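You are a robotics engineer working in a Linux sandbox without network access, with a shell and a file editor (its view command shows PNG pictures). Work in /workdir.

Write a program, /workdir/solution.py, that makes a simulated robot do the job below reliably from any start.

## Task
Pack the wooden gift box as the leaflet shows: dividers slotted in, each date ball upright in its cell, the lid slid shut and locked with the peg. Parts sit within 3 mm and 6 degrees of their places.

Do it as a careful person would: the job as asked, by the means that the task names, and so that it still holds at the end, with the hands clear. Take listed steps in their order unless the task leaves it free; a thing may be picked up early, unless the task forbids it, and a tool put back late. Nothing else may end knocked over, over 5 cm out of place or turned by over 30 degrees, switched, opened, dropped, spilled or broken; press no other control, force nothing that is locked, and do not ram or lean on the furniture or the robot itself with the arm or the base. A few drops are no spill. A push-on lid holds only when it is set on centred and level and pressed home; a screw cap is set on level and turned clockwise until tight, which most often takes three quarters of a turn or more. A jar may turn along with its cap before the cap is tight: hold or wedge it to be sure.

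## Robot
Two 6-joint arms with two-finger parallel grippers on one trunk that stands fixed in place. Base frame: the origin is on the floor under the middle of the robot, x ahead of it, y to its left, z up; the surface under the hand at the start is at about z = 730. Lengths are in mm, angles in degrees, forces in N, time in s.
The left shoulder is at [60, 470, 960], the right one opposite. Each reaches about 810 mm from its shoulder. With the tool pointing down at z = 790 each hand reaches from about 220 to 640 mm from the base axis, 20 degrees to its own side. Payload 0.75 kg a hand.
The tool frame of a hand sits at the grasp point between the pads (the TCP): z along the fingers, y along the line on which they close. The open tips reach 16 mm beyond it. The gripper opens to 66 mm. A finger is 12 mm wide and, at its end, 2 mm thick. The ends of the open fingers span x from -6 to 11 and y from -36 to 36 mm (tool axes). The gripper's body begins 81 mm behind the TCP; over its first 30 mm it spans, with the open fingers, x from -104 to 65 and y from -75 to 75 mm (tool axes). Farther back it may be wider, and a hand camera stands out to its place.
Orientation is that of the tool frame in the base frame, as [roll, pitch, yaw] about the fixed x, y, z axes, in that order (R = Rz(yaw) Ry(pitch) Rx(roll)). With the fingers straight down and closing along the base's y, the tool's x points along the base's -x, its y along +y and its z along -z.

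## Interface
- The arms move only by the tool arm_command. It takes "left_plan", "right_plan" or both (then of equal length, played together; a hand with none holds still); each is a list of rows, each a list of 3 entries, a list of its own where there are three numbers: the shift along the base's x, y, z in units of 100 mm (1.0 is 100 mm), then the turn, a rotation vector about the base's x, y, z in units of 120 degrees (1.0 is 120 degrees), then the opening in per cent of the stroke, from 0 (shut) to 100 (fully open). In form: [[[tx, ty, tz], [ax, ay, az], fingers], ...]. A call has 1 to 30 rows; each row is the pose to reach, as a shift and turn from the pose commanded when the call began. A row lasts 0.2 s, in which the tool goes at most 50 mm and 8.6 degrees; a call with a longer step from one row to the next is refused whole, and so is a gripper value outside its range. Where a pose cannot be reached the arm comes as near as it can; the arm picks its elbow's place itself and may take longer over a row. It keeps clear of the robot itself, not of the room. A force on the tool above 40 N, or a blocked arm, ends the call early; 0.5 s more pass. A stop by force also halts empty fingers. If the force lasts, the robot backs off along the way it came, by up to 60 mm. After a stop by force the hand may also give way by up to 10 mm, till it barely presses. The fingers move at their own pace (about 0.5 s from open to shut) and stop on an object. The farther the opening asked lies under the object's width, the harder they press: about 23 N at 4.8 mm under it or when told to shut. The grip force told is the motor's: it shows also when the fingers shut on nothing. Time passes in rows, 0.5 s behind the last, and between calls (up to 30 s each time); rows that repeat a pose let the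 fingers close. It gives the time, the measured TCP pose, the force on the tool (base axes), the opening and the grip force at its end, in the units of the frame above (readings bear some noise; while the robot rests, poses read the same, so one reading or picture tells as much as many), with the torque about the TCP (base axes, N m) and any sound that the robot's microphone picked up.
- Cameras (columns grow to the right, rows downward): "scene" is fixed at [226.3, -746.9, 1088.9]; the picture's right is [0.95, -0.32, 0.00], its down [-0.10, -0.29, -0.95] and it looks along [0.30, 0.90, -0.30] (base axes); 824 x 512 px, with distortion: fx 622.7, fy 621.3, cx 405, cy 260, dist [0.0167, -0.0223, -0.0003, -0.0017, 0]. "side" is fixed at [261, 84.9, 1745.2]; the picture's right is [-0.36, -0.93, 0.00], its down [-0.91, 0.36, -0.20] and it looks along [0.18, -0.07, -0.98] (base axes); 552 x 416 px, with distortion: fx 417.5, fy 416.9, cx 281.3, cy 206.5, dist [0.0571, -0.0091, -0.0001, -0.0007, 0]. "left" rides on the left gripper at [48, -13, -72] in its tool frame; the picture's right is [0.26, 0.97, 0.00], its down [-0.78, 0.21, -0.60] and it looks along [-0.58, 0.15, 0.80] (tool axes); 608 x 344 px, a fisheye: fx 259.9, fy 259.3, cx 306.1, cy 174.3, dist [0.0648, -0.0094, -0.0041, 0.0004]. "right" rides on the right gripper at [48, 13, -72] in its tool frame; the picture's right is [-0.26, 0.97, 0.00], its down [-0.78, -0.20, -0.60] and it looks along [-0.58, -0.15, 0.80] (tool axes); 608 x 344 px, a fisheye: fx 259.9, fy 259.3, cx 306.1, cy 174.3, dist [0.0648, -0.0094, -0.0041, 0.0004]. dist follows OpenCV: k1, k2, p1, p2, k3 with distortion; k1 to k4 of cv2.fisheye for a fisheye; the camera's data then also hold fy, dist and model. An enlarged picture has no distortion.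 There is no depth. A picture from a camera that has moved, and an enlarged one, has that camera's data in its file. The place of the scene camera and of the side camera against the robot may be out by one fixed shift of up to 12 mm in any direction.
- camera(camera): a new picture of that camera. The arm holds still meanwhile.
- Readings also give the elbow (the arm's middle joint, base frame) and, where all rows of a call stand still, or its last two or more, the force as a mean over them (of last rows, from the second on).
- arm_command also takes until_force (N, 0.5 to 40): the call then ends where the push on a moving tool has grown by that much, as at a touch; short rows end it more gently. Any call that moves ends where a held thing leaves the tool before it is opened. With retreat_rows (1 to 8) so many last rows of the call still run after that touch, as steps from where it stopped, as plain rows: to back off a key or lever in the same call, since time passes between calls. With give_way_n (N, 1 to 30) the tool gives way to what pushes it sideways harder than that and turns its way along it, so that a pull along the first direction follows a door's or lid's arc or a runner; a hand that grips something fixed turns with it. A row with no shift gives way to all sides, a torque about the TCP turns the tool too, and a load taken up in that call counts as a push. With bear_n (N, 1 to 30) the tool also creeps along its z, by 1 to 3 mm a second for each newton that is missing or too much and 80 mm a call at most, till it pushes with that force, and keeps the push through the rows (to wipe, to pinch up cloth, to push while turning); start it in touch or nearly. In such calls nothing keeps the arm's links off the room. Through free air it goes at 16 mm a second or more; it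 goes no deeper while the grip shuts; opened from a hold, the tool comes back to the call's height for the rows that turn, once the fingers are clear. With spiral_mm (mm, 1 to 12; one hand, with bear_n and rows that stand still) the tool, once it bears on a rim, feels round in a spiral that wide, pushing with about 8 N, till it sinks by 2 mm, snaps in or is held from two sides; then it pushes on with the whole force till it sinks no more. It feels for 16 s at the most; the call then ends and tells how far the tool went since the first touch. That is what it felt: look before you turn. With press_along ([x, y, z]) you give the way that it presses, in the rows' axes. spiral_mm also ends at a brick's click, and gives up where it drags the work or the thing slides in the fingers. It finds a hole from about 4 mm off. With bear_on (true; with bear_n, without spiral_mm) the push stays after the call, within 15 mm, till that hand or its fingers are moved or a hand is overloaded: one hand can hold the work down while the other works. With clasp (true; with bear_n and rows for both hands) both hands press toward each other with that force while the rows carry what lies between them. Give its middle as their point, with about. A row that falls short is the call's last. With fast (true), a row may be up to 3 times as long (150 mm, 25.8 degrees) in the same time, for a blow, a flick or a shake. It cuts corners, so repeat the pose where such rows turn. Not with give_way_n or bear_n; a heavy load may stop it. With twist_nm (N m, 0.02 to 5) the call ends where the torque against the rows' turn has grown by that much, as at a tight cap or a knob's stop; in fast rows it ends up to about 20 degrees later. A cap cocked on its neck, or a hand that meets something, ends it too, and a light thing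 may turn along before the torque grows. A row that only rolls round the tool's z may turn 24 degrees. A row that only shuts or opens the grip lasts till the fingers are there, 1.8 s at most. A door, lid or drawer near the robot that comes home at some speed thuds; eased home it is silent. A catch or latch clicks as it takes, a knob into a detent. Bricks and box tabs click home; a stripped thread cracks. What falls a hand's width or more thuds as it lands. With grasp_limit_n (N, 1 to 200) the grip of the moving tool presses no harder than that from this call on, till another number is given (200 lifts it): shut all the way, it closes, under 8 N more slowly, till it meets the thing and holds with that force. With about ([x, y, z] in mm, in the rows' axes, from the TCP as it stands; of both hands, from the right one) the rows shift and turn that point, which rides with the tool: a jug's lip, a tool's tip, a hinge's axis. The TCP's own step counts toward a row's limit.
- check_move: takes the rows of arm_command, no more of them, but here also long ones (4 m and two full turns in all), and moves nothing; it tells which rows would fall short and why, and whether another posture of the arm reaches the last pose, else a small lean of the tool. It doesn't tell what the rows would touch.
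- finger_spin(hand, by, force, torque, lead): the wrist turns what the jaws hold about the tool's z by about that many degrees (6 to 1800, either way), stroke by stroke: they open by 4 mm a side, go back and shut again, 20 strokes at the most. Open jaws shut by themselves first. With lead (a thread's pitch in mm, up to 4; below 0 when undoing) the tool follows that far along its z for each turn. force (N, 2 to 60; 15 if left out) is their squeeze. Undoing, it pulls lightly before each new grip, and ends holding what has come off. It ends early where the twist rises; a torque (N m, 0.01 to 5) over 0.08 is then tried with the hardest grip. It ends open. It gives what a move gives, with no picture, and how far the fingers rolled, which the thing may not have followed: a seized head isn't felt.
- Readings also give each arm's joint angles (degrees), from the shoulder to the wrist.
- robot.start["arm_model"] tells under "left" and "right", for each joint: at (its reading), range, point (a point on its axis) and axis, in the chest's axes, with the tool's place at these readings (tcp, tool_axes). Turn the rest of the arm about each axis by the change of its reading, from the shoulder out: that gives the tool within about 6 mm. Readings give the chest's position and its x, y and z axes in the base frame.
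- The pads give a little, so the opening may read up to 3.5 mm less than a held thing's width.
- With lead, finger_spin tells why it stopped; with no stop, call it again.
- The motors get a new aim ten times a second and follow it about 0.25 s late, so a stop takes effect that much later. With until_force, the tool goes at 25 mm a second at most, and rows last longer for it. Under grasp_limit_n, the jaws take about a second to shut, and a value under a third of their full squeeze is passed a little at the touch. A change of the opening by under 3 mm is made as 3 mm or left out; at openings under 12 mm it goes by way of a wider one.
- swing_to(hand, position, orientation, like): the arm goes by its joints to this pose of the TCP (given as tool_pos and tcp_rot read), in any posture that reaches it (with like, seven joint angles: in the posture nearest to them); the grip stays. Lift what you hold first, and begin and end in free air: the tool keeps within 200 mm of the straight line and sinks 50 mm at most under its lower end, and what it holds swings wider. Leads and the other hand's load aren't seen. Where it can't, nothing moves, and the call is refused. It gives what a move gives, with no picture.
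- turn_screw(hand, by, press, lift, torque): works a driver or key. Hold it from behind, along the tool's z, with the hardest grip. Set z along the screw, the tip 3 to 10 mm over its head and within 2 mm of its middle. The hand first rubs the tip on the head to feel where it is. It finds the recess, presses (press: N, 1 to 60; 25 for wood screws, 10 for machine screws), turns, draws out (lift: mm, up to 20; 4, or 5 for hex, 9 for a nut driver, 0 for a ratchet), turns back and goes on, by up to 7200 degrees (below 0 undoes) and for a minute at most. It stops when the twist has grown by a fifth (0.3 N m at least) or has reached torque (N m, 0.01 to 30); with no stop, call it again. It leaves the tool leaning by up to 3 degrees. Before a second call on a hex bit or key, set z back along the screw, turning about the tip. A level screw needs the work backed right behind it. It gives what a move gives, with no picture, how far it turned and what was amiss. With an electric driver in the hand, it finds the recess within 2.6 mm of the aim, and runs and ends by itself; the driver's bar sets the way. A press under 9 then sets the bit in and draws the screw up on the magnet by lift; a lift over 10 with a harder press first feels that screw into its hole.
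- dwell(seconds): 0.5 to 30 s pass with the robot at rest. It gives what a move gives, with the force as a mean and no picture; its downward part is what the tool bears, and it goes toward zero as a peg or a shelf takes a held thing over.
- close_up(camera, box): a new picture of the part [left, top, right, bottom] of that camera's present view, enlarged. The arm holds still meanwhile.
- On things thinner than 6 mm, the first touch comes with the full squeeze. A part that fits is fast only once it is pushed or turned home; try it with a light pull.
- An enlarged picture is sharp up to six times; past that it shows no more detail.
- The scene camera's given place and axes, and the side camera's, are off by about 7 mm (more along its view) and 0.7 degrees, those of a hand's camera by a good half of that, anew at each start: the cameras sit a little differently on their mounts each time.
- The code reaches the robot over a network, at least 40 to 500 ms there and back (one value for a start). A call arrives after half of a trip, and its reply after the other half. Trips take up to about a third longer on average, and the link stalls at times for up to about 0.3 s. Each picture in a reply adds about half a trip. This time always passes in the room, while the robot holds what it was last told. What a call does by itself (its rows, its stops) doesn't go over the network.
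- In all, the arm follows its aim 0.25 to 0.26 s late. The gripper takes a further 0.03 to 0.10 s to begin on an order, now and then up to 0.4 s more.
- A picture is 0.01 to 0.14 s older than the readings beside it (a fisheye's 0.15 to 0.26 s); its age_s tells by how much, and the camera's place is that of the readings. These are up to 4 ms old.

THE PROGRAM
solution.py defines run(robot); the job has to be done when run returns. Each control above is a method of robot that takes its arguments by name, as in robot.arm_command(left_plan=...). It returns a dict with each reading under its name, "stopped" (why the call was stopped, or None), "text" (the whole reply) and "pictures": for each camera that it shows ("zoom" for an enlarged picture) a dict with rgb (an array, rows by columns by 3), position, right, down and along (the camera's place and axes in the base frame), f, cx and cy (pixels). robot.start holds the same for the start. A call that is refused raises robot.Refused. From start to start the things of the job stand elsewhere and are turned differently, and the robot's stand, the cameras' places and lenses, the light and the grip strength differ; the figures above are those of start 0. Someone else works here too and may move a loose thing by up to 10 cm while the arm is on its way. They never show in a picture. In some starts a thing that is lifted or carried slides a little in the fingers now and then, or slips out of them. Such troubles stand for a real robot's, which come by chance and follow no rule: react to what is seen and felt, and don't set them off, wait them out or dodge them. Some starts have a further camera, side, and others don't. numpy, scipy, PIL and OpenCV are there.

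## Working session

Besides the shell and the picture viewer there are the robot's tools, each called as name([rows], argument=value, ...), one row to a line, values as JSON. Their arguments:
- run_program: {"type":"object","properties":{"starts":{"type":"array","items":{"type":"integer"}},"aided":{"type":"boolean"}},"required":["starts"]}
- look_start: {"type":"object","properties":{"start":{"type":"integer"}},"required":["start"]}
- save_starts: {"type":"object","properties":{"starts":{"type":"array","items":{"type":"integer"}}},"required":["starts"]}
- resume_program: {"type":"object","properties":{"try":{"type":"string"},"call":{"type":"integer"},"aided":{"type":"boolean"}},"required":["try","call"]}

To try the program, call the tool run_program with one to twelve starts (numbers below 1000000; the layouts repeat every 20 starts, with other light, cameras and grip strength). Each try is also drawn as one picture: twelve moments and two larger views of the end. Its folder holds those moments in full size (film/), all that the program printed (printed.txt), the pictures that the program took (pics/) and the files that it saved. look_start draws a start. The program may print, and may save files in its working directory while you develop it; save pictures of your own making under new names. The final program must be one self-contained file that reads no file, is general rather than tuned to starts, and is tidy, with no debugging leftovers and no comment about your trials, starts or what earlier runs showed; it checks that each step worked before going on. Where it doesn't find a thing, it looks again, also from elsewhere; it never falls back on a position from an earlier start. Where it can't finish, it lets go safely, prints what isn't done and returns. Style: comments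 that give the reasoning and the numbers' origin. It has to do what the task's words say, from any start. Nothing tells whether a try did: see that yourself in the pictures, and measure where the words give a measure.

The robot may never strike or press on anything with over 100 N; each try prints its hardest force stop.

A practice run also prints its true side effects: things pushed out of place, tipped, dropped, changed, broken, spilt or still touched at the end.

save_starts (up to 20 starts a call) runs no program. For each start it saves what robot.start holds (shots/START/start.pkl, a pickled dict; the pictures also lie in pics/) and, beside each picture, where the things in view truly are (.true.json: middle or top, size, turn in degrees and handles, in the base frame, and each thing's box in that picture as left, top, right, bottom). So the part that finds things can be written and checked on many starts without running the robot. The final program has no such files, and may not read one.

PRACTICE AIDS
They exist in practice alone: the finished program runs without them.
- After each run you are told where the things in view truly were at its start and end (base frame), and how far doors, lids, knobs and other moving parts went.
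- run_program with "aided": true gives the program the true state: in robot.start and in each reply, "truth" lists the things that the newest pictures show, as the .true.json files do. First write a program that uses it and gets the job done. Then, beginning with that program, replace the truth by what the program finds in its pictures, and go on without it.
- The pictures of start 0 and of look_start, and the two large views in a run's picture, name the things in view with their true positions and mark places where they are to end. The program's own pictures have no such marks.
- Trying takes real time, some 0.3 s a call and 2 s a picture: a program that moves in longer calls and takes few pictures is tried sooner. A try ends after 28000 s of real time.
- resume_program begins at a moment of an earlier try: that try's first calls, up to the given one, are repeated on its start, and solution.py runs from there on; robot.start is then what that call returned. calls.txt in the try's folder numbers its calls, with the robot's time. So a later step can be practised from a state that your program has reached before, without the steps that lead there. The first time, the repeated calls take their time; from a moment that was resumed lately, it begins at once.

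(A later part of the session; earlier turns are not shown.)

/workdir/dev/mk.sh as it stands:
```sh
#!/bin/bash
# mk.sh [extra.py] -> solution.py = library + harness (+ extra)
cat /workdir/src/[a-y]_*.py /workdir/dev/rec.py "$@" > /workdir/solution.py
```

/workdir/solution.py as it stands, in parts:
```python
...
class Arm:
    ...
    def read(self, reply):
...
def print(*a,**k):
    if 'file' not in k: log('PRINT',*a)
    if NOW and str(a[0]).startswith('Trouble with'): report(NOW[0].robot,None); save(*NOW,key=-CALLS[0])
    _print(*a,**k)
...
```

```bash
cd /workdir && for f in runs/0[3-5]*/printed.txt; do grep -H "slipped" $f | sed 's/printed.txt//' | cut -c1-150; done | sort -u | head -50; ls runs | sed 's/.*start//' | sort -nu | tr '\n' ' '; dev/mk.sh
```

```text
runs/034_start49/:Trouble with a pistachio ball: the right arm was stopped: the pistachio ball has slipped out.
runs/034_start50/:Trouble with a pistachio ball: the right arm was stopped: the pistachio ball has slipped out.
runs/038_start44/:Trouble with a coconut ball: the right arm was stopped: the coconut ball has slipped out.
runs/046_start53/:Trouble with a coconut ball: the right arm was stopped: the coconut ball has slipped out.
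runs/048_start102/:Trouble with a pistachio ball: the right arm was stopped: the pistachio ball has slipped out.
runs/048_start113/:Trouble with a coconut ball: the right arm was stopped: the coconut ball has slipped out.
runs/049_start121/:Trouble with the peg: the right arm was stopped: the peg has slipped out.
runs/049_start123/:Trouble with a cocoa ball: the right arm was stopped: the cocoa ball has slipped out.
runs/058_start130/:Trouble with a coconut ball: the right arm was stopped: the coconut ball has slipped out.
0 1 2 3 4 5 6 7 8 9 10 11 12 13 14 15 16 17 18 19 20 21 22 23 24 25 26 27 28 29 30 31 32 33 34 35 36 37 38 39 40 41 42 43 44 45 46 47 48 49 50 51 52 53 54 55 56 57 58 59 60 61 62 63 64 100 101 102 103 104 105 106 107 108 109 110 111 112 113 114 115 116 117 118 119 120 121 122 123 124 125 126 127 128 129 130 131 132 133 200 201 202 
```

run_program(starts=[130,129], aided=true)

```text
start 130: the program ran to its end; ended at 1098 s after 641 calls; force stops 0; side effects: none; picture: runs/060_start130/film.png
truly, at the start (base frame, mm): wooden gift box middle [537.0, 31.0, 757.0], turned -93.0 degrees; long divider middle [408.0, 307.0, 752.0], turned -89.0 degrees; short divider middle [344.0, 306.0, 752.0], turned -89.0 degrees; long divider middle [440.0, 307.0, 752.0], turned -89.0 degrees; short divider middle [376.0, 306.0, 752.0], turned -89.0 degrees; coconut date ball middle [450.0, -134.0, 756.0], turned -92.0 degrees; coconut date ball middle [448.0, -204.0, 756.0], turned -92.0 degrees; coconut date ball middle [446.0, -274.0, 756.0], turned -92.0 degrees; pistachio date ball middle [525.0, -136.0, 756.0], turned -92.0 degrees; pistachio date ball middle [523.0, -206.0, 756.0], turned -92.0 degrees; pistachio date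 ball middle [521.0, -276.0, 756.0], turned -92.0 degrees; cocoa date ball middle [600.0, -138.0, 756.0], turned -92.0 degrees; cocoa date ball middle [598.0, -208.0, 756.0], turned -92.0 degrees; cocoa date ball middle [596.0, -278.0, 756.0], turned -92.0 degrees; sliding window lid middle [559.0, 309.0, 757.0], turned -89.0 degrees; brass peg middle [380.0, -287.0, 760.0], turned -92.0 degrees
truly, at the end (base frame, mm): wooden gift box middle [373.0, 29.0, 757.0], turned -90.0 degrees; long divider middle [346.0, 27.0, 748.0], turned -90.0 degrees; short divider middle [373.0, -3.0, 748.0], turned 0.0 degrees; long divider middle [399.0, 27.0, 748.0], turned -90.0 degrees; short divider middle [372.0, 56.0, 748.0], turned 0.0 degrees; coconut date ball middle [321.0, -31.0, 752.0], turned -94.0 degrees; coconut date ball middle [373.0, 25.0, 752.0], turned -127.0 degrees; coconut date ball middle [426.0, 85.0, 752.0], turned -89.0 degrees; pistachio date ball middle [427.0, 27.0, 752.0], turned -138.0 degrees; pistachio date ball middle [373.0, -32.0, 752.0], turned -32.0 degrees; pistachio date ball middle [320.0, 85.0, 752.0], turned -103.0 degrees; cocoa date ball middle [372.0, 85.0, 752.0], turned -83.0 degrees; cocoa date ball middle [320.0, 27.0, 752.0], turned -118.0 degrees; cocoa date ball middle [427.0, -32.0, 752.0], turned -150.0 degrees; sliding window lid middle [373.0, 32.0, 783.0], turned -90.0 degrees; brass peg middle [319.0, 125.0, 784.0], turned -101.0 degrees

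start 129: the program ran to its end; ended at 857 s after 603 calls; force stops 0; side effects: none; picture: runs/060_start129/film.png
truly, at the start (base frame, mm): wooden gift box middle [474.0, 68.0, 757.0], turned -94.0 degrees; long divider middle [402.0, 326.0, 752.0], turned -93.0 degrees; short divider middle [338.0, 329.0, 752.0], turned -93.0 degrees; long divider middle [434.0, 324.0, 752.0], turned -93.0 degrees; short divider middle [370.0, 327.0, 752.0], turned -93.0 degrees; coconut date ball middle [438.0, -146.0, 756.0], turned -88.0 degrees; coconut date ball middle [440.0, -216.0, 756.0], turned -88.0 degrees; coconut date ball middle [442.0, -286.0, 756.0], turned -88.0 degrees; pistachio date ball middle [513.0, -144.0, 756.0], turned -88.0 degrees; pistachio date ball middle [515.0, -214.0, 756.0], turned -88.0 degrees; pistachio date ball middle [517.0, -284.0, 756.0], turned -88.0 degrees; cocoa date ball middle [588.0, -142.0, 756.0], turned -88.0 degrees; cocoa date ball middle [590.0, -212.0, 756.0], turned -88.0 degrees; cocoa date ball middle [592.0, -282.0, 756.0], turned -88.0 degrees; sliding window lid middle [552.0, 318.0, 757.0], turned -93.0 degrees; brass peg middle [377.0, -303.0, 760.0], turned -88.0 degrees
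truly, at the end (base frame, mm): wooden gift box middle [375.0, 25.0, 757.0], turned -89.0 degrees; long divider middle [402.0, 23.0, 748.0], turned -89.0 degrees; short divider middle [376.0, -7.0, 748.0], turned 1.0 degrees; long divider middle [349.0, 22.0, 748.0], turned -89.0 degrees; short divider middle [375.0, 52.0, 748.0], turned 1.0 degrees; coconut date ball middle [325.0, -38.0, 752.0], turned -89.0 degrees; coconut date ball middle [377.0, 23.0, 752.0], turned -122.0 degrees; coconut date ball middle [428.0, 84.0, 752.0], turned -104.0 degrees; pistachio date ball middle [427.0, 25.0, 752.0], turned -124.0 degrees; pistachio date ball middle [376.0, -36.0, 752.0], turned -26.0 degrees; pistachio date ball middle [320.0, 80.0, 752.0], turned -89.0 degrees; cocoa date ball middle [375.0, 83.0, 752.0], turned -90.0 degrees; cocoa date ball middle [322.0, 22.0, 752.0], turned -113.0 degrees; cocoa date ball middle [429.0, -36.0, 752.0], turned -147.0 degrees; sliding window lid middle [375.0, 28.0, 783.0], turned -89.0 degrees; brass peg middle [320.0, 119.0, 784.0], turned -93.0 degrees
```

```bash
cd /workdir; grep -h "RESULT\|PRINT\|BALLS" runs/060_*/log.txt | cut -c1-420; grep -h "STEP" runs/060_start130/log.txt | tr '\n' ';'
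```

```text
514 RESULT box [374.0, 29.0] 1.0 coco+0+0 1.9,-0.5,0 | coco+0+1 2.0,0.5,0 | coco+1+1 2.0,1.5,0 | coco+1-1 -0.1,-0.4,0 | coco-1+0 -0.0,0.4,0 | coco-1-1 1.9,-0.6,0 | lid 184.0,282.8,-26 | long 0.5,-0.0,0 | long 0.5,0.0,0 T1 | peg 50.5,-427.5,-24 | pist+0-1 0.9,-0.5,0 | pist+1+0 -1.0,1.6,0 | pist-1+1 -1.0,-0.5,0 | short 0.4,-0.0,0 | short 0.5,-0.0,0
514 BALLS {(1, 1): [1.1, 0.8], (-1, 1): [-1.7, 0.2], (0, 1): [0.8, 1.2], (0, 0): [0.9, -0.0], (1, 0): [-1.5, 0.8], (-1, 0): [-0.4, 0.8], (-1, -1): [1.1, 0.0], (0, -1): [0.3, 0.4], (1, -1): [-0.4, -0.3]}
603 RESULT box [375.0, 25.0] 1.0 coco+0+0 2.0,0.5,0 | coco+0+1 1.0,1.5,0 | coco+1+1 1.0,1.6,0 | coco+1-1 -0.1,-0.4,0 | coco-1+0 -0.0,0.4,0 | coco-1-1 1.9,-0.6,0 | lid 0.1,-0.0,0 | long 0.5,-0.0,0 | long 0.5,0.0,0 | peg -0.1,-0.6,0 | pist+0-1 -0.1,0.5,0 | pist+1+0 -1.0,1.6,0 | pist-1+1 -1.0,-0.5,0 | short 0.4,-0.0,0 | short 0.5,-0.0,0
572 RESULT box [372.0, 32.0] 0.0 coco+0+0 1.0,-1.5,0 | coco+0+1 0.0,-0.5,0 | coco+1+1 1.0,-0.5,0 | coco+1-1 1.0,-0.5,0 | coco-1+0 1.0,-0.5,0 | coco-1-1 2.0,0.5,0 | lid 186.0,274.0,-26 | long -0.5,0.5,0 | long 0.5,-0.5,0 | peg 61.3,-414.5,-24 | pist+0-1 0.0,0.5,0 | pist+1+0 1.0,-0.5,0 | pist-1+1 1.0,-1.5,0 | short 0.0,0.0,0 | short 0.0,0.0,0
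572 BALLS {(0, 1): [-0.1, -0.0], (1, 1): [0.8, -1.1], (-1, 1): [0.4, -0.3], (1, 0): [0.8, -1.1], (-1, 0): [0.4, 0.6], (0, 0): [0.1, -1.5], (-1, -1): [0.7, 1.0], (1, -1): [0.8, -0.2], (0, -1): [-0.6, 0.8]}
641 RESULT box [373.0, 29.0] 0.0 coco+0+0 0.0,-1.5,0 | coco+0+1 -1.0,-0.5,0 | coco+1+1 0.0,-0.5,0 | coco+1-1 1.0,0.5,0 | coco-1+0 0.0,0.5,0 | coco-1-1 1.0,1.5,0 | lid 0.0,0.0,0 | long -0.5,0.5,0 | long -0.5,0.5,0 | peg -0.7,0.5,0 | pist+0-1 0.0,0.5,0 | pist+1+0 1.0,0.5,0 | pist-1+1 0.0,-0.5,0 | short -1.0,0.0,0 | short 0.0,0.0,0
0 STEP 0 finding the box t=0;22 STEP 1 fetching the box t=45;31 STEP 2 a long divider t=67;61 STEP 3 a long divider t=123;105 STEP 4 a short divider t=197;146 STEP 5 a short divider t=257;186 STEP 6 making room t=316;187 STEP 7 a coconut ball t=321;221 STEP 8 a coconut ball t=378;261 STEP 9 a coconut ball t=436;288 STEP 10 a pistachio ball t=479;325 STEP 11 a pistachio ball t=534;354 STEP 12 a pistachio ball t=581;383 STEP 13 a cocoa ball t=630;410 STEP 14 a cocoa ball t=675;433 STEP 15 a cocoa ball t=714;468 STEP 16 checking the balls t=766;572 STEP 17 entering the lid t=964;598 STEP 18 shutting the lid t=1016;611 STEP 19 the peg t=1047;
```

```bash
cd /workdir && cat src/*.py > solution.py && cp solution.py old/solution_v8.py && python3 -c "
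import ast,sys
src=open('solution.py').read(); t=ast.parse(src)
names={n.id for n in ast.walk(t) if isinstance(n,ast.Name) and isinstance(n.ctx,ast.Load)}|{n.attr for n in ast.walk(t) if isinstance(n,ast.Attribute) and isinstance(n.ctx,ast.Load)}
defs=[n.name for n in ast.walk(t) if isinstance(n,(ast.FunctionDef,ast.ClassDef))]+[m.id for n in t.body if isinstance(n,ast.Assign) for tt in n.targets for m in ast.walk(tt) if isinstance(m,ast.Name)]
print('unused',[d for d in defs if d not in names and not d.startswith('__')])
import builtins
stored={n.id for n in ast.walk(t) if isinstance(n,ast.Name) and not isinstance(n.ctx,ast.Load)}|set(defs)|{a.arg for a in ast.walk(t) if isinstance(a,ast.arg)}|{(a.asname or a.name) for n in ast.walk(t) if isinstance(n,(ast.Import,ast.ImportFrom)) for a in n.names}
print('undefined',{n.id for n in ast.walk(t) if isinstance(n,ast.Name)}-stored-set(dir(builtins)))
"; sed -n '/STEP 16/,/STEP 17/p' runs/060_start130/log.txt | grep -v "move \|#" | cut -c1-120 | head -30; cat dev/final.py; tail -2 dev/final_more.txt
```

```text
unused []
undefined {'trouble'}
468 STEP 16 checking the balls t=766
486 grip left 0 -> 32.5 2.7
490 grip left 39 -> 38.8 0.0
499 grip left 0 -> 31.6 4.1
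506 grip left 39 -> 38.8 0.0
515 grip left 0 -> 32.9 2.7
521 grip left 39 -> 38.8 0.0
531 grip right 0 -> 33.2 2.5
538 grip right 39 -> 39.4 0.0
558 grip right 0 -> 32.5 3.9
562 grip right 39 -> 39.4 0.1
572 TRUTHS [('wooden gift box', [372.0, 32.0, 757.0], -90.0, 0), ('long divider', [346.0, 29.0, 748.0], -90.0, 0), ('sho
572 RESULT box [372.0, 32.0] 0.0 coco+0+0 1.0,-1.5,0 | coco+0+1 0.0,-0.5,0 | coco+1+1 1.0,-0.5,0 | coco+1-1 1.0,-0.5,0 |
572 BALLS {(0, 1): [-0.1, -0.0], (1, 1): [0.8, -1.1], (-1, 1): [0.4, -0.3], (1, 0): [0.8, -1.1], (-1, 0): [0.4, 0.6], (0
572 STEP 17 entering the lid t=964
import numpy as np, itertools
from scipy.optimize import least_squares
# start: box(x,y,turned) | 4 dividers | coconut x3, pistachio x3, cocoa x3 | lid | peg
D='''
100 375 29 -90 401 26 375 55 348 26 375 -4 321 -32 375 26 428 85 428 27 375 -33 323 85 375 84 322 26 429 -33 375 32 322 124
101 371 26 -90 345 24 371 54 397 24 371 -5 318 -36 371 24 424 84 425 24 371 -35 317 83 318 23 370 82 424 -33 371 29 317 122
102 389 26 -89 416 24 390 -6 363 23 389 54 338 -36 390 25 441 85 442 25 390 -34 335 82 389 83 337 24 443 -34 389 29 335 121
103 387 24 -89 361 21 387 -8 413 22 387 51 335 -37 387 22 438 81 441 22 388 -37 333 81 388 81 335 22 441 -35 387 27 333 119
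104 381 26 -89 408 24 382 -6 355 24 382 53 330 -35 381 25 434 83 436 25 382 -35 328 82 382 82 329 22 436 -35 381 29 327 121
105 376 35 -87 402 35 377 4 349 32 374 62 327 -29 376 33 426 96 430 36 380 -27 319 88 372 92 322 29 431 -23 375 39 317 128
106 381 34 -88 408 32 383 1 355 30 380 61 332 -28 381 32 433 93 436 34 383 -28 326 88 379 90 329 29 436 -25 381 37 324 128
107 378 25 -90 404 23 378 -6 351 23 378 52 326 -35 379 24 432 82 377 -36 432 23 325 83 379 81 325 24 430 -36 378 28 325 121
108 375 14 -91 402 11 375 -18 349 12 376 41 322 -47 375 10 430 70 429 11 375 -48 323 71 375 71 323 11 427 -47 375 17 323 110
109 379 26 -89 406 25 379 54 353 24 380 -6 328 -36 379 24 431 85 433 25 379 -36 324 82 379 84 326 24 434 -35 379 29 324 121
110 371 22 -89 345 19 372 -10 398 19 371 49 320 -40 372 19 425 79 425 20 372 -40 317 79 370 78 318 18 425 -40 372 24 318 116
111 375 34 -87 402 32 377 2 349 30 374 60 326 -29 376 32 425 93 429 34 379 -28 318 87 374 90 324 28 432 -25 375 36 318 127
112 374 32 -90 400 30 374 1 347 30 374 59 321 -28 374 30 428 89 428 30 375 -29 321 88 375 89 322 28 427 -30 374 35 320 127
113 377 30 -90 351 27 378 57 404 27 378 -2 326 -32 378 28 431 86 430 29 378 -32 324 87 324 27 377 86 431 -30 377 33 324 126
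'''
try: D+=open('/workdir/dev/final_more.txt').read()
except OSError: pass
C=[[(1,1),(0,0),(-1,-1)],[(-1,1),(0,-1),(1,0)],[(1,-1),(-1,0),(0,1)]]
DV=np.array([(26.5,0),(-26.5,0),(0,29.5),(0,-29.5)])
for l in D.strip().split('\n'):
    if not l.strip(): continue
    v=np.array(l.split(),float); s=int(v[0]); box=v[1:3]; yaw=v[3]+90; P=v[4:].reshape(-1,2)
    def loc(p,q):
        a=np.radians(q[2]); R=np.array([[np.cos(a),-np.sin(a)],[np.sin(a),np.cos(a)]]); return (p-q[:2])@R
    def near(p,S): S=np.array(S,float); return p-S[np.linalg.norm(S-p,axis=1).argmin()]
    def res(q): return np.r_[loc(box,q)-(0,2.5),(q[2]-yaw),np.ravel([near(p,DV) for p in loc(P[:4],q)])*.7,(loc(P[14],q)-(-53.3,98))*.7]
    q=least_squares(res,np.r_[box-(0,2.5),yaw]).x
    L=loc(P,q)
    dv=max(np.hypot(*near(p,DV)) for p in L[:4])
    e=[]
    for k in range(3):
        S=np.array(C[k])*(53,59); got=sorted(int(np.linalg.norm(S-p,axis=1).argmin()) for p in L[4+3*k:7+3*k]); assert got==[0,1,2]
        e+=[np.hypot(*near(p,S)) for p in L[4+3*k:7+3*k]]
    print(s,'dividers %.1f  balls max %.1f mean %.1f  lid %.1f  peg %.1f'%(dv,max(e),np.mean(e),np.hypot(*(L[13]-(0,5.5))),np.hypot(*(L[14]-(-53.3,98)))))
124 381 32 -91 408 30 382 59 355 30 381 0 328 -28 382 32 435 88 434 30 381 -28 330 88 382 89 329 31 434 -28 381 35 329 128
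125 374 30 -88 401 28 375 -2 348 27 373 57 323 -33 375 28 426 90 427 29 376 -32 320 86 373 86 320 25 429 -30 374 33 318 124
```

run_program(starts=[134,135,136,137,138,139,140,141,142,143,144,145])

```text
start 134: the program ran to its end; ended at 1000 s after 601 calls; force stops 0; side effects: none; picture: runs/061_start134/film.png
truly, at the start (base frame, mm): wooden gift box middle [522.0, 66.0, 757.0], turned -80.0 degrees; long divider middle [408.0, 326.0, 752.0], turned -91.0 degrees; short divider middle [344.0, 327.0, 752.0], turned -91.0 degrees; long divider middle [440.0, 326.0, 752.0], turned -91.0 degrees; short divider middle [376.0, 326.0, 752.0], turned -91.0 degrees; coconut date ball middle [439.0, -135.0, 756.0], turned -93.0 degrees; coconut date ball middle [435.0, -205.0, 756.0], turned -93.0 degrees; coconut date ball middle [432.0, -275.0, 756.0], turned -93.0 degrees; pistachio date ball middle [514.0, -139.0, 756.0], turned -93.0 degrees; pistachio date ball middle [510.0, -209.0, 756.0], turned -93.0 degrees; pistachio date ball middle [507.0, -279.0, 756.0], turned -93.0 degrees; cocoa date ball middle [589.0, -143.0, 756.0], turned -93.0 degrees; cocoa date ball middle [585.0, -213.0, 756.0], turned -93.0 degrees; cocoa date ball middle [581.0, -283.0, 756.0], turned -93.0 degrees; sliding window lid middle [559.0, 325.0, 757.0], turned -91.0 degrees; brass peg middle [366.0, -286.0, 760.0], turned -93.0 degrees
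truly, at the end (base frame, mm): wooden gift box middle [372.0, 27.0, 757.0], turned -88.0 degrees; long divider middle [399.0, 26.0, 748.0], turned -88.0 degrees; short divider middle [373.0, -4.0, 748.0], turned 2.0 degrees; long divider middle [346.0, 24.0, 748.0], turned -88.0 degrees; short divider middle [371.0, 55.0, 748.0], turned 2.0 degrees; coconut date ball middle [322.0, -35.0, 752.0], turned -93.0 degrees; coconut date ball middle [373.0, 26.0, 752.0], turned -126.0 degrees; coconut date ball middle [422.0, 85.0, 752.0], turned -87.0 degrees; pistachio date ball middle [425.0, 27.0, 752.0], turned -127.0 degrees; pistachio date ball middle [373.0, -34.0, 752.0], turned -30.0 degrees; pistachio date ball middle [319.0, 81.0, 752.0], turned -95.0 degrees; cocoa date ball middle [372.0, 84.0, 752.0], turned -93.0 degrees; cocoa date ball middle [320.0, 24.0, 752.0], turned -116.0 degrees; cocoa date ball middle [427.0, -31.0, 752.0], turned -150.0 degrees; sliding window lid middle [372.0, 30.0, 783.0], turned -88.0 degrees; brass peg middle [316.0, 121.0, 784.0], turned -99.0 degrees

start 135: the program ran to its end; ended at 942 s after 558 calls; force stops 0; side effects: none; picture: runs/061_start135/film.png
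truly, at the start (base frame, mm): wooden gift box middle [539.0, 28.0, 757.0], turned -100.0 degrees; long divider middle [404.0, 315.0, 752.0], turned -87.0 degrees; short divider middle [340.0, 313.0, 752.0], turned -87.0 degrees; long divider middle [436.0, 317.0, 752.0], turned -87.0 degrees; short divider middle [372.0, 314.0, 752.0], turned -87.0 degrees; coconut date ball middle [426.0, -152.0, 756.0], turned -90.0 degrees; coconut date ball middle [426.0, -222.0, 756.0], turned -90.0 degrees; coconut date ball middle [426.0, -292.0, 756.0], turned -90.0 degrees; pistachio date ball middle [501.0, -153.0, 756.0], turned -90.0 degrees; pistachio date ball middle [501.0, -223.0, 756.0], turned -90.0 degrees; pistachio date ball middle [501.0, -293.0, 756.0], turned -90.0 degrees; cocoa date ball middle [576.0, -153.0, 756.0], turned -90.0 degrees; cocoa date ball middle [576.0, -223.0, 756.0], turned -90.0 degrees; cocoa date ball middle [576.0, -293.0, 756.0], turned -90.0 degrees; sliding window lid middle [555.0, 322.0, 757.0], turned -87.0 degrees; brass peg middle [361.0, -307.0, 760.0], turned -90.0 degrees
truly, at the end (base frame, mm): wooden gift box middle [379.0, 31.0, 757.0], turned -87.0 degrees; long divider middle [406.0, 30.0, 748.0], turned -87.0 degrees; short divider middle [378.0, 59.0, 748.0], turned 3.0 degrees; long divider middle [353.0, 28.0, 748.0], turned -87.0 degrees; short divider middle [381.0, 0.0, 748.0], turned 3.0 degrees; coconut date ball middle [330.0, -32.0, 752.0], turned -90.0 degrees; coconut date ball middle [380.0, 29.0, 752.0], turned -123.0 degrees; coconut date ball middle [430.0, 91.0, 752.0], turned -105.0 degrees; pistachio date ball middle [434.0, 32.0, 752.0], turned -136.0 degrees; pistachio date ball middle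 [383.0, -30.0, 752.0], turned -28.0 degrees; pistachio date ball middle [323.0, 85.0, 752.0], turned -90.0 degrees; cocoa date ball middle [377.0, 88.0, 752.0], turned -80.0 degrees; cocoa date ball middle [327.0, 27.0, 752.0], turned -114.0 degrees; cocoa date ball middle [436.0, -28.0, 752.0], turned -147.0 degrees; sliding window lid middle [379.0, 34.0, 783.0], turned -87.0 degrees; brass peg middle [322.0, 124.0, 784.0], turned -128.0 degrees

start 136: the program ran to its end; ended at 1027 s after 648 calls; force stops 0; side effects: none; picture: runs/061_start136/film.png
truly, at the start (base frame, mm): wooden gift box middle [509.0, 62.0, 757.0], turned -96.0 degrees; long divider middle [412.0, 311.0, 752.0], turned -88.0 degrees; short divider middle [348.0, 308.0, 752.0], turned -88.0 degrees; long divider middle [444.0, 312.0, 752.0], turned -88.0 degrees; short divider middle [380.0, 309.0, 752.0], turned -88.0 degrees; coconut date ball middle [436.0, -146.0, 756.0], turned -92.0 degrees; coconut date ball middle [433.0, -216.0, 756.0], turned -92.0 degrees; coconut date ball middle [431.0, -286.0, 756.0], turned -92.0 degrees; pistachio date ball middle [511.0, -148.0, 756.0], turned -92.0 degrees; pistachio date ball middle [508.0, -218.0, 756.0], turned -92.0 degrees; pistachio date ball middle [506.0, -288.0, 756.0], turned -92.0 degrees; cocoa date ball middle [586.0, -151.0, 756.0], turned -92.0 degrees; cocoa date ball middle [583.0, -221.0, 756.0], turned -92.0 degrees; cocoa date ball middle [581.0, -291.0, 756.0], turned -92.0 degrees; sliding window lid middle [563.0, 318.0, 757.0], turned -88.0 degrees; brass peg middle [365.0, -298.0, 760.0], turned -92.0 degrees
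truly, at the end (base frame, mm): wooden gift box middle [384.0, 26.0, 757.0], turned -89.0 degrees; long divider middle [357.0, 23.0, 748.0], turned -89.0 degrees; short divider middle [383.0, 53.0, 748.0], turned 1.0 degrees; long divider middle [411.0, 24.0, 748.0], turned -89.0 degrees; short divider middle [384.0, -6.0, 748.0], turned 1.0 degrees; coconut date ball middle [332.0, -37.0, 752.0], turned -92.0 degrees; coconut date ball middle [384.0, 24.0, 752.0], turned -131.0 degrees; coconut date ball middle [437.0, 85.0, 752.0], turned -108.0 degrees; pistachio date ball middle [438.0, 25.0, 752.0], turned -138.0 degrees; pistachio date ball middle [331.0, 81.0, 752.0], turned -102.0 degrees; pistachio date ball middle [385.0, -35.0, 752.0], turned -24.0 degrees; cocoa date ball middle [383.0, 83.0, 752.0], turned -82.0 degrees; cocoa date ball middle [331.0, 23.0, 752.0], turned -117.0 degrees; cocoa date ball middle [437.0, -35.0, 752.0], turned -110.0 degrees; sliding window lid middle [384.0, 29.0, 783.0], turned -89.0 degrees; brass peg middle [329.0, 120.0, 784.0], turned -99.0 degrees

start 137: the program ran to its end; ended at 885 s after 570 calls; force stops 0; side effects: none; picture: runs/061_start137/film.png
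truly, at the start (base frame, mm): wooden gift box middle [497.0, 79.0, 757.0], turned -91.0 degrees; long divider middle [403.0, 326.0, 752.0], turned -90.0 degrees; short divider middle [339.0, 326.0, 752.0], turned -90.0 degrees; long divider middle [435.0, 326.0, 752.0], turned -90.0 degrees; short divider middle [371.0, 326.0, 752.0], turned -90.0 degrees; coconut date ball middle [426.0, -156.0, 756.0], turned -91.0 degrees; coconut date ball middle [425.0, -226.0, 756.0], turned -91.0 degrees; coconut date ball middle [424.0, -296.0, 756.0], turned -91.0 degrees; pistachio date ball middle [501.0, -157.0, 756.0], turned -91.0 degrees; pistachio date ball middle [500.0, -227.0, 756.0], turned -91.0 degrees; pistachio date ball middle [499.0, -297.0, 756.0], turned -91.0 degrees; cocoa date ball middle [576.0, -158.0, 756.0], turned -91.0 degrees; cocoa date ball middle [575.0, -228.0, 756.0], turned -91.0 degrees; cocoa date ball middle [574.0, -298.0, 756.0], turned -91.0 degrees; sliding window lid middle [554.0, 326.0, 757.0], turned -90.0 degrees; brass peg middle [359.0, -310.0, 760.0], turned -91.0 degrees
truly, at the end (base frame, mm): wooden gift box middle [379.0, 26.0, 757.0], turned -89.0 degrees; long divider middle [406.0, 24.0, 748.0], turned -89.0 degrees; short divider middle [379.0, 53.0, 748.0], turned 1.0 degrees; long divider middle [353.0, 23.0, 748.0], turned -89.0 degrees; short divider middle [379.0, -7.0, 748.0], turned 1.0 degrees; coconut date ball middle [327.0, -38.0, 752.0], turned -91.0 degrees; coconut date ball middle [379.0, 24.0, 752.0], turned -125.0 degrees; coconut date ball middle [431.0, 83.0, 752.0], turned -106.0 degrees; pistachio date ball middle [433.0, 24.0, 752.0], turned -136.0 degrees; pistachio date ball middle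 [380.0, -35.0, 752.0], turned -29.0 degrees; pistachio date ball middle [325.0, 82.0, 752.0], turned -91.0 degrees; cocoa date ball middle [378.0, 82.0, 752.0], turned -81.0 degrees; cocoa date ball middle [326.0, 23.0, 752.0], turned -115.0 degrees; cocoa date ball middle [432.0, -35.0, 752.0], turned -147.0 degrees; sliding window lid middle [379.0, 29.0, 783.0], turned -89.0 degrees; brass peg middle [324.0, 121.0, 784.0], turned -109.0 degrees

start 138: the program ran to its end; ended at 1148 s after 753 calls; force stops 0; side effects: none; picture: runs/061_start138/film.png
truly, at the start (base frame, mm): wooden gift box middle [533.0, 18.0, 757.0], turned -92.0 degrees; long divider middle [414.0, 270.0, 752.0], turned -86.0 degrees; short divider middle [350.0, 266.0, 752.0], turned -86.0 degrees; long divider middle [446.0, 272.0, 752.0], turned -86.0 degrees; short divider middle [382.0, 268.0, 752.0], turned -86.0 degrees; coconut date ball middle [445.0, -149.0, 756.0], turned -91.0 degrees; coconut date ball middle [444.0, -219.0, 756.0], turned -91.0 degrees; coconut date ball middle [443.0, -289.0, 756.0], turned -91.0 degrees; pistachio date ball middle [520.0, -150.0, 756.0], turned -91.0 degrees; pistachio date ball middle [519.0, -220.0, 756.0], turned -91.0 degrees; pistachio date ball middle [518.0, -290.0, 756.0], turned -91.0 degrees; cocoa date ball middle [595.0, -151.0, 756.0], turned -91.0 degrees; cocoa date ball middle [594.0, -221.0, 756.0], turned -91.0 degrees; cocoa date ball middle [593.0, -291.0, 756.0], turned -91.0 degrees; sliding window lid middle [565.0, 280.0, 757.0], turned -86.0 degrees; brass peg middle [377.0, -303.0, 760.0], turned -91.0 degrees
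truly, at the end (base frame, mm): wooden gift box middle [375.0, 32.0, 757.0], turned -89.0 degrees; long divider middle [401.0, 31.0, 748.0], turned -89.0 degrees; short divider middle [375.0, 0.0, 748.0], turned 1.0 degrees; long divider middle [349.0, 30.0, 748.0], turned -89.0 degrees; short divider middle [375.0, 59.0, 748.0], turned 1.0 degrees; coconut date ball middle [377.0, 31.0, 752.0], turned -132.0 degrees; coconut date ball middle [323.0, -29.0, 752.0], turned -79.0 degrees; coconut date ball middle [429.0, 91.0, 752.0], turned -106.0 degrees; pistachio date ball middle [428.0, 30.0, 752.0], turned -137.0 degrees; pistachio date ball middle [375.0, -29.0, 752.0], turned -29.0 degrees; pistachio date ball middle [322.0, 89.0, 752.0], turned -101.0 degrees; cocoa date ball middle [375.0, 89.0, 752.0], turned -83.0 degrees; cocoa date ball middle [323.0, 28.0, 752.0], turned -115.0 degrees; cocoa date ball middle [428.0, -29.0, 752.0], turned -146.0 degrees; sliding window lid middle [375.0, 36.0, 783.0], turned -89.0 degrees; brass peg middle [321.0, 127.0, 784.0], turned -91.0 degrees

start 139: the program ran to its end; ended at 1219 s after 684 calls; force stops 0; side effects: none; picture: runs/061_start139/film.png
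truly, at the start (base frame, mm): wooden gift box middle [520.0, 31.0, 757.0], turned -90.0 degrees; long divider middle [401.0, 272.0, 752.0], turned -87.0 degrees; short divider middle [337.0, 268.0, 752.0], turned -87.0 degrees; long divider middle [433.0, 274.0, 752.0], turned -87.0 degrees; short divider middle [369.0, 270.0, 752.0], turned -87.0 degrees; coconut date ball middle [447.0, -136.0, 756.0], turned -96.0 degrees; coconut date ball middle [440.0, -205.0, 756.0], turned -96.0 degrees; coconut date ball middle [434.0, -275.0, 756.0], turned -96.0 degrees; pistachio date ball middle [522.0, -143.0, 756.0], turned -96.0 degrees; pistachio date ball middle [515.0, -213.0, 756.0], turned -96.0 degrees; pistachio date ball middle [508.0, -283.0, 756.0], turned -96.0 degrees; cocoa date ball middle [597.0, -151.0, 756.0], turned -96.0 degrees; cocoa date ball middle [590.0, -220.0, 756.0], turned -96.0 degrees; cocoa date ball middle [583.0, -290.0, 756.0], turned -96.0 degrees; sliding window lid middle [552.0, 281.0, 757.0], turned -87.0 degrees; brass peg middle [367.0, -284.0, 760.0], turned -96.0 degrees
truly, at the end (base frame, mm): wooden gift box middle [379.0, 30.0, 757.0], turned -90.0 degrees; long divider middle [352.0, 27.0, 748.0], turned -90.0 degrees; short divider middle [378.0, 57.0, 748.0], turned 0.0 degrees; long divider middle [405.0, 28.0, 748.0], turned -90.0 degrees; short divider middle [379.0, -2.0, 748.0], turned 0.0 degrees; coconut date ball middle [327.0, -31.0, 752.0], turned -96.0 degrees; coconut date ball middle [378.0, 27.0, 752.0], turned -132.0 degrees; coconut date ball middle [430.0, 87.0, 752.0], turned -111.0 degrees; pistachio date ball middle [431.0, 28.0, 752.0], turned -141.0 degrees; pistachio date ball middle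 [378.0, -33.0, 752.0], turned -39.0 degrees; pistachio date ball middle [325.0, 86.0, 752.0], turned -106.0 degrees; cocoa date ball middle [378.0, 86.0, 752.0], turned -87.0 degrees; cocoa date ball middle [326.0, 26.0, 752.0], turned -121.0 degrees; cocoa date ball middle [433.0, -30.0, 752.0], turned -114.0 degrees; sliding window lid middle [378.0, 33.0, 783.0], turned -89.0 degrees; brass peg middle [325.0, 125.0, 784.0], turned -103.0 degrees
Trouble with fetching the box: the box isn't seen where it should be.

start 140: the program ran to its end; ended at 985 s after 589 calls; force stops 0; side effects: none; picture: runs/061_start140/film.png
truly, at the start (base frame, mm): wooden gift box middle [487.0, 41.0, 757.0], turned -94.0 degrees; long divider middle [408.0, 293.0, 752.0], turned -85.0 degrees; short divider middle [344.0, 287.0, 752.0], turned -85.0 degrees; long divider middle [440.0, 296.0, 752.0], turned -85.0 degrees; short divider middle [376.0, 290.0, 752.0], turned -85.0 degrees; coconut date ball middle [420.0, -154.0, 756.0], turned -88.0 degrees; coconut date ball middle [423.0, -224.0, 756.0], turned -88.0 degrees; coconut date ball middle [425.0, -294.0, 756.0], turned -88.0 degrees; pistachio date ball middle [495.0, -151.0, 756.0], turned -88.0 degrees; pistachio date ball middle [498.0, -221.0, 756.0], turned -88.0 degrees; pistachio date ball middle [500.0, -291.0, 756.0], turned -88.0 degrees; cocoa date ball middle [570.0, -148.0, 756.0], turned -88.0 degrees; cocoa date ball middle [573.0, -218.0, 756.0], turned -88.0 degrees; cocoa date ball middle [575.0, -288.0, 756.0], turned -88.0 degrees; sliding window lid middle [558.0, 307.0, 757.0], turned -85.0 degrees; brass peg middle [361.0, -311.0, 760.0], turned -88.0 degrees
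truly, at the end (base frame, mm): wooden gift box middle [375.0, 27.0, 757.0], turned -89.0 degrees; long divider middle [402.0, 25.0, 748.0], turned -89.0 degrees; short divider middle [374.0, 54.0, 748.0], turned 2.0 degrees; long divider middle [349.0, 23.0, 748.0], turned -89.0 degrees; short divider middle [376.0, -5.0, 748.0], turned 2.0 degrees; coconut date ball middle [324.0, -36.0, 752.0], turned -88.0 degrees; coconut date ball middle [375.0, 24.0, 752.0], turned -121.0 degrees; coconut date ball middle [427.0, 86.0, 752.0], turned -103.0 degrees; pistachio date ball middle [429.0, 26.0, 752.0], turned -133.0 degrees; pistachio date ball middle [377.0, -34.0, 752.0], turned -26.0 degrees; pistachio date ball middle [320.0, 81.0, 752.0], turned -108.0 degrees; cocoa date ball middle [375.0, 84.0, 752.0], turned -89.0 degrees; cocoa date ball middle [322.0, 23.0, 752.0], turned -112.0 degrees; cocoa date ball middle [430.0, -32.0, 752.0], turned -145.0 degrees; sliding window lid middle [375.0, 30.0, 783.0], turned -88.0 degrees; brass peg middle [320.0, 121.0, 784.0], turned -89.0 degrees

start 141: the program ran to its end; ended at 890 s after 619 calls; force stops 0; side effects: none; picture: runs/061_start141/film.png
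truly, at the start (base frame, mm): wooden gift box middle [535.0, 36.0, 757.0], turned -88.0 degrees; long divider middle [397.0, 274.0, 752.0], turned -89.0 degrees; short divider middle [333.0, 273.0, 752.0], turned -89.0 degrees; long divider middle [429.0, 274.0, 752.0], turned -89.0 degrees; short divider middle [365.0, 273.0, 752.0], turned -89.0 degrees; coconut date ball middle [443.0, -145.0, 756.0], turned -88.0 degrees; coconut date ball middle [445.0, -215.0, 756.0], turned -88.0 degrees; coconut date ball middle [447.0, -285.0, 756.0], turned -88.0 degrees; pistachio date ball middle [518.0, -143.0, 756.0], turned -88.0 degrees; pistachio date ball middle [520.0, -213.0, 756.0], turned -88.0 degrees; pistachio date ball middle [522.0, -283.0, 756.0], turned -88.0 degrees; cocoa date ball middle [593.0, -141.0, 756.0], turned -88.0 degrees; cocoa date ball middle [595.0, -211.0, 756.0], turned -88.0 degrees; cocoa date ball middle [597.0, -281.0, 756.0], turned -88.0 degrees; sliding window lid middle [548.0, 276.0, 757.0], turned -89.0 degrees; brass peg middle [382.0, -302.0, 760.0], turned -88.0 degrees
truly, at the end (base frame, mm): wooden gift box middle [376.0, 26.0, 757.0], turned -89.0 degrees; long divider middle [350.0, 23.0, 748.0], turned -89.0 degrees; short divider middle [375.0, 54.0, 748.0], turned 1.0 degrees; long divider middle [403.0, 24.0, 748.0], turned -89.0 degrees; short divider middle [377.0, -6.0, 748.0], turned 1.0 degrees; coconut date ball middle [324.0, -36.0, 752.0], turned -90.0 degrees; coconut date ball middle [376.0, 24.0, 752.0], turned -121.0 degrees; coconut date ball middle [427.0, 84.0, 752.0], turned -105.0 degrees; pistachio date ball middle [378.0, -35.0, 752.0], turned -33.0 degrees; pistachio date ball middle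 [431.0, 25.0, 752.0], turned -121.0 degrees; pistachio date ball middle [320.0, 81.0, 752.0], turned -88.0 degrees; cocoa date ball middle [375.0, 83.0, 752.0], turned -79.0 degrees; cocoa date ball middle [323.0, 24.0, 752.0], turned -112.0 degrees; cocoa date ball middle [430.0, -33.0, 752.0], turned -145.0 degrees; sliding window lid middle [376.0, 29.0, 783.0], turned -89.0 degrees; brass peg middle [320.0, 121.0, 784.0], turned -95.0 degrees
Trouble with entering the lid: the left arm was stopped: the lid has slipped out.

start 142: the program ran to its end; ended at 1038 s after 658 calls; force stops 0; side effects: none; picture: runs/061_start142/film.png
truly, at the start (base frame, mm): wooden gift box middle [505.0, 56.0, 757.0], turned -91.0 degrees; long divider middle [403.0, 330.0, 752.0], turned -93.0 degrees; short divider middle [339.0, 333.0, 752.0], turned -93.0 degrees; long divider middle [435.0, 328.0, 752.0], turned -93.0 degrees; short divider middle [371.0, 332.0, 752.0], turned -93.0 degrees; coconut date ball middle [448.0, -138.0, 756.0], turned -92.0 degrees; coconut date ball middle [446.0, -208.0, 756.0], turned -92.0 degrees; coconut date ball middle [443.0, -278.0, 756.0], turned -92.0 degrees; pistachio date ball middle [523.0, -141.0, 756.0], turned -92.0 degrees; pistachio date ball middle [521.0, -211.0, 756.0], turned -92.0 degrees; pistachio date ball middle [518.0, -281.0, 756.0], turned -92.0 degrees; cocoa date ball middle [598.0, -144.0, 756.0], turned -92.0 degrees; cocoa date ball middle [595.0, -214.0, 756.0], turned -92.0 degrees; cocoa date ball middle [593.0, -284.0, 756.0], turned -92.0 degrees; sliding window lid middle [553.0, 322.0, 757.0], turned -93.0 degrees; brass peg middle [378.0, -291.0, 760.0], turned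 -92.0 degrees
truly, at the end (base frame, mm): wooden gift box middle [384.0, 28.0, 757.0], turned -90.0 degrees; long divider middle [411.0, 26.0, 748.0], turned -90.0 degrees; short divider middle [384.0, 55.0, 748.0], turned 0.0 degrees; long divider middle [358.0, 25.0, 748.0], turned -90.0 degrees; short divider middle [384.0, -4.0, 748.0], turned 0.0 degrees; coconut date ball middle [332.0, -33.0, 752.0], turned -92.0 degrees; coconut date ball middle [384.0, 27.0, 752.0], turned -127.0 degrees; coconut date ball middle [438.0, 85.0, 752.0], turned -109.0 degrees; pistachio date ball middle [438.0, 27.0, 752.0], turned -137.0 degrees; pistachio date ball middle [385.0, -33.0, 752.0], turned -32.0 degrees; pistachio date ball middle [331.0, 82.0, 752.0], turned -96.0 degrees; cocoa date ball middle [385.0, 85.0, 752.0], turned -84.0 degrees; cocoa date ball middle [332.0, 26.0, 752.0], turned -118.0 degrees; cocoa date ball middle [437.0, -35.0, 752.0], turned -150.0 degrees; sliding window lid middle [384.0, 31.0, 783.0], turned -90.0 degrees; brass peg middle [331.0, 123.0, 784.0], turned -105.0 degrees

start 143: the program ran to its end; ended at 918 s after 608 calls; force stops 0; side effects: none; picture: runs/061_start143/film.png
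truly, at the start (base frame, mm): wooden gift box middle [479.0, 50.0, 757.0], turned -89.0 degrees; long divider middle [419.0, 290.0, 752.0], turned -90.0 degrees; short divider middle [355.0, 290.0, 752.0], turned -90.0 degrees; long divider middle [451.0, 290.0, 752.0], turned -90.0 degrees; short divider middle [387.0, 290.0, 752.0], turned -90.0 degrees; coconut date ball middle [448.0, -135.0, 756.0], turned -90.0 degrees; coconut date ball middle [448.0, -205.0, 756.0], turned -90.0 degrees; coconut date ball middle [448.0, -275.0, 756.0], turned -90.0 degrees; pistachio date ball middle [523.0, -135.0, 756.0], turned -90.0 degrees; pistachio date ball middle [523.0, -205.0, 756.0], turned -90.0 degrees; pistachio date ball middle [523.0, -275.0, 756.0], turned -90.0 degrees; cocoa date ball middle [598.0, -135.0, 756.0], turned -90.0 degrees; cocoa date ball middle [598.0, -205.0, 756.0], turned -90.0 degrees; cocoa date ball middle [598.0, -275.0, 756.0], turned -90.0 degrees; sliding window lid middle [570.0, 290.0, 757.0], turned -90.0 degrees; brass peg middle [383.0, -291.0, 760.0], turned -90.0 degrees
truly, at the end (base frame, mm): wooden gift box middle [387.0, 14.0, 757.0], turned -90.0 degrees; long divider middle [360.0, 12.0, 748.0], turned -90.0 degrees; short divider middle [387.0, -18.0, 748.0], turned 0.0 degrees; long divider middle [413.0, 12.0, 748.0], turned -90.0 degrees; short divider middle [387.0, 42.0, 748.0], turned 0.0 degrees; coconut date ball middle [333.0, -47.0, 752.0], turned -91.0 degrees; coconut date ball middle [387.0, 12.0, 752.0], turned -125.0 degrees; coconut date ball middle [440.0, 72.0, 752.0], turned -108.0 degrees; pistachio date ball middle [440.0, 12.0, 752.0], turned -137.0 degrees; pistachio date ball middle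 [386.0, -46.0, 752.0], turned -29.0 degrees; pistachio date ball middle [334.0, 71.0, 752.0], turned -104.0 degrees; cocoa date ball middle [387.0, 70.0, 752.0], turned -82.0 degrees; cocoa date ball middle [334.0, 12.0, 752.0], turned -112.0 degrees; cocoa date ball middle [439.0, -47.0, 752.0], turned -148.0 degrees; sliding window lid middle [386.0, 17.0, 783.0], turned -90.0 degrees; brass peg middle [333.0, 110.0, 784.0], turned -95.0 degrees
Trouble with entering the lid: the left arm was stopped: the lid has slipped out.

start 144: the program ran to its end; ended at 950 s after 642 calls; force stops 0; side effects: none; picture: runs/061_start144/film.png
truly, at the start (base frame, mm): wooden gift box middle [535.0, 20.0, 757.0], turned -100.0 degrees; long divider middle [403.0, 321.0, 752.0], turned -95.0 degrees; short divider middle [340.0, 327.0, 752.0], turned -95.0 degrees; long divider middle [435.0, 318.0, 752.0], turned -95.0 degrees; short divider middle [372.0, 324.0, 752.0], turned -95.0 degrees; coconut date ball middle [431.0, -159.0, 756.0], turned -89.0 degrees; coconut date ball middle [432.0, -229.0, 756.0], turned -89.0 degrees; coconut date ball middle [434.0, -298.0, 756.0], turned -89.0 degrees; pistachio date ball middle [506.0, -157.0, 756.0], turned -89.0 degrees; pistachio date ball middle [507.0, -227.0, 756.0], turned -89.0 degrees; pistachio date ball middle [509.0, -297.0, 756.0], turned -89.0 degrees; cocoa date ball middle [581.0, -156.0, 756.0], turned -89.0 degrees; cocoa date ball middle [582.0, -226.0, 756.0], turned -89.0 degrees; cocoa date ball middle [584.0, -296.0, 756.0], turned -89.0 degrees; sliding window lid middle [554.0, 307.0, 757.0], turned -95.0 degrees; brass peg middle [369.0, -315.0, 760.0], turned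 -89.0 degrees
truly, at the end (base frame, mm): wooden gift box middle [380.0, 27.0, 757.0], turned -89.0 degrees; long divider middle [407.0, 25.0, 748.0], turned -89.0 degrees; short divider middle [381.0, -6.0, 748.0], turned 1.0 degrees; long divider middle [354.0, 24.0, 748.0], turned -89.0 degrees; short divider middle [380.0, 54.0, 748.0], turned 1.0 degrees; coconut date ball middle [328.0, -36.0, 752.0], turned -89.0 degrees; coconut date ball middle [379.0, 24.0, 752.0], turned -122.0 degrees; coconut date ball middle [433.0, 84.0, 752.0], turned -104.0 degrees; pistachio date ball middle [434.0, 25.0, 752.0], turned -129.0 degrees; pistachio date ball middle [382.0, -34.0, 752.0], turned -27.0 degrees; pistachio date ball middle [326.0, 83.0, 752.0], turned -110.0 degrees; cocoa date ball middle [380.0, 84.0, 752.0], turned -80.0 degrees; cocoa date ball middle [327.0, 25.0, 752.0], turned -114.0 degrees; cocoa date ball middle [435.0, -33.0, 752.0], turned -107.0 degrees; sliding window lid middle [380.0, 30.0, 783.0], turned -89.0 degrees; brass peg middle [325.0, 121.0, 784.0], turned -93.0 degrees

start 145: the program ran to its end; ended at 1152 s after 665 calls; force stops 0; side effects: none; picture: runs/061_start145/film.png
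truly, at the start (base frame, mm): wooden gift box middle [537.0, 49.0, 757.0], turned -80.0 degrees; long divider middle [411.0, 308.0, 752.0], turned -88.0 degrees; short divider middle [347.0, 306.0, 752.0], turned -88.0 degrees; long divider middle [443.0, 309.0, 752.0], turned -88.0 degrees; short divider middle [379.0, 307.0, 752.0], turned -88.0 degrees; coconut date ball middle [445.0, -146.0, 756.0], turned -93.0 degrees; coconut date ball middle [442.0, -216.0, 756.0], turned -93.0 degrees; coconut date ball middle [439.0, -286.0, 756.0], turned -93.0 degrees; pistachio date ball middle [520.0, -150.0, 756.0], turned -93.0 degrees; pistachio date ball middle [517.0, -220.0, 756.0], turned -93.0 degrees; pistachio date ball middle [514.0, -290.0, 756.0], turned -93.0 degrees; cocoa date ball middle [595.0, -153.0, 756.0], turned -93.0 degrees; cocoa date ball middle [592.0, -223.0, 756.0], turned -93.0 degrees; cocoa date ball middle [588.0, -293.0, 756.0], turned -93.0 degrees; sliding window lid middle [562.0, 313.0, 757.0], turned -88.0 degrees; brass peg middle [373.0, -298.0, 760.0], turned -93.0 degrees
truly, at the end (base frame, mm): wooden gift box middle [371.0, 39.0, 757.0], turned -88.0 degrees; long divider middle [398.0, 38.0, 748.0], turned -88.0 degrees; short divider middle [373.0, 7.0, 748.0], turned 2.0 degrees; long divider middle [345.0, 36.0, 748.0], turned -88.0 degrees; short divider middle [371.0, 67.0, 748.0], turned 2.0 degrees; coconut date ball middle [321.0, -25.0, 752.0], turned -91.0 degrees; coconut date ball middle [372.0, 37.0, 752.0], turned -125.0 degrees; coconut date ball middle [423.0, 98.0, 752.0], turned -107.0 degrees; pistachio date ball middle [426.0, 39.0, 752.0], turned -136.0 degrees; pistachio date ball middle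 [374.0, -22.0, 752.0], turned -31.0 degrees; pistachio date ball middle [316.0, 94.0, 752.0], turned -93.0 degrees; cocoa date ball middle [370.0, 96.0, 752.0], turned -82.0 degrees; cocoa date ball middle [318.0, 35.0, 752.0], turned -115.0 degrees; cocoa date ball middle [427.0, -20.0, 752.0], turned -147.0 degrees; sliding window lid middle [371.0, 42.0, 783.0], turned -88.0 degrees; brass peg middle [316.0, 132.0, 784.0], turned -102.0 degrees
```

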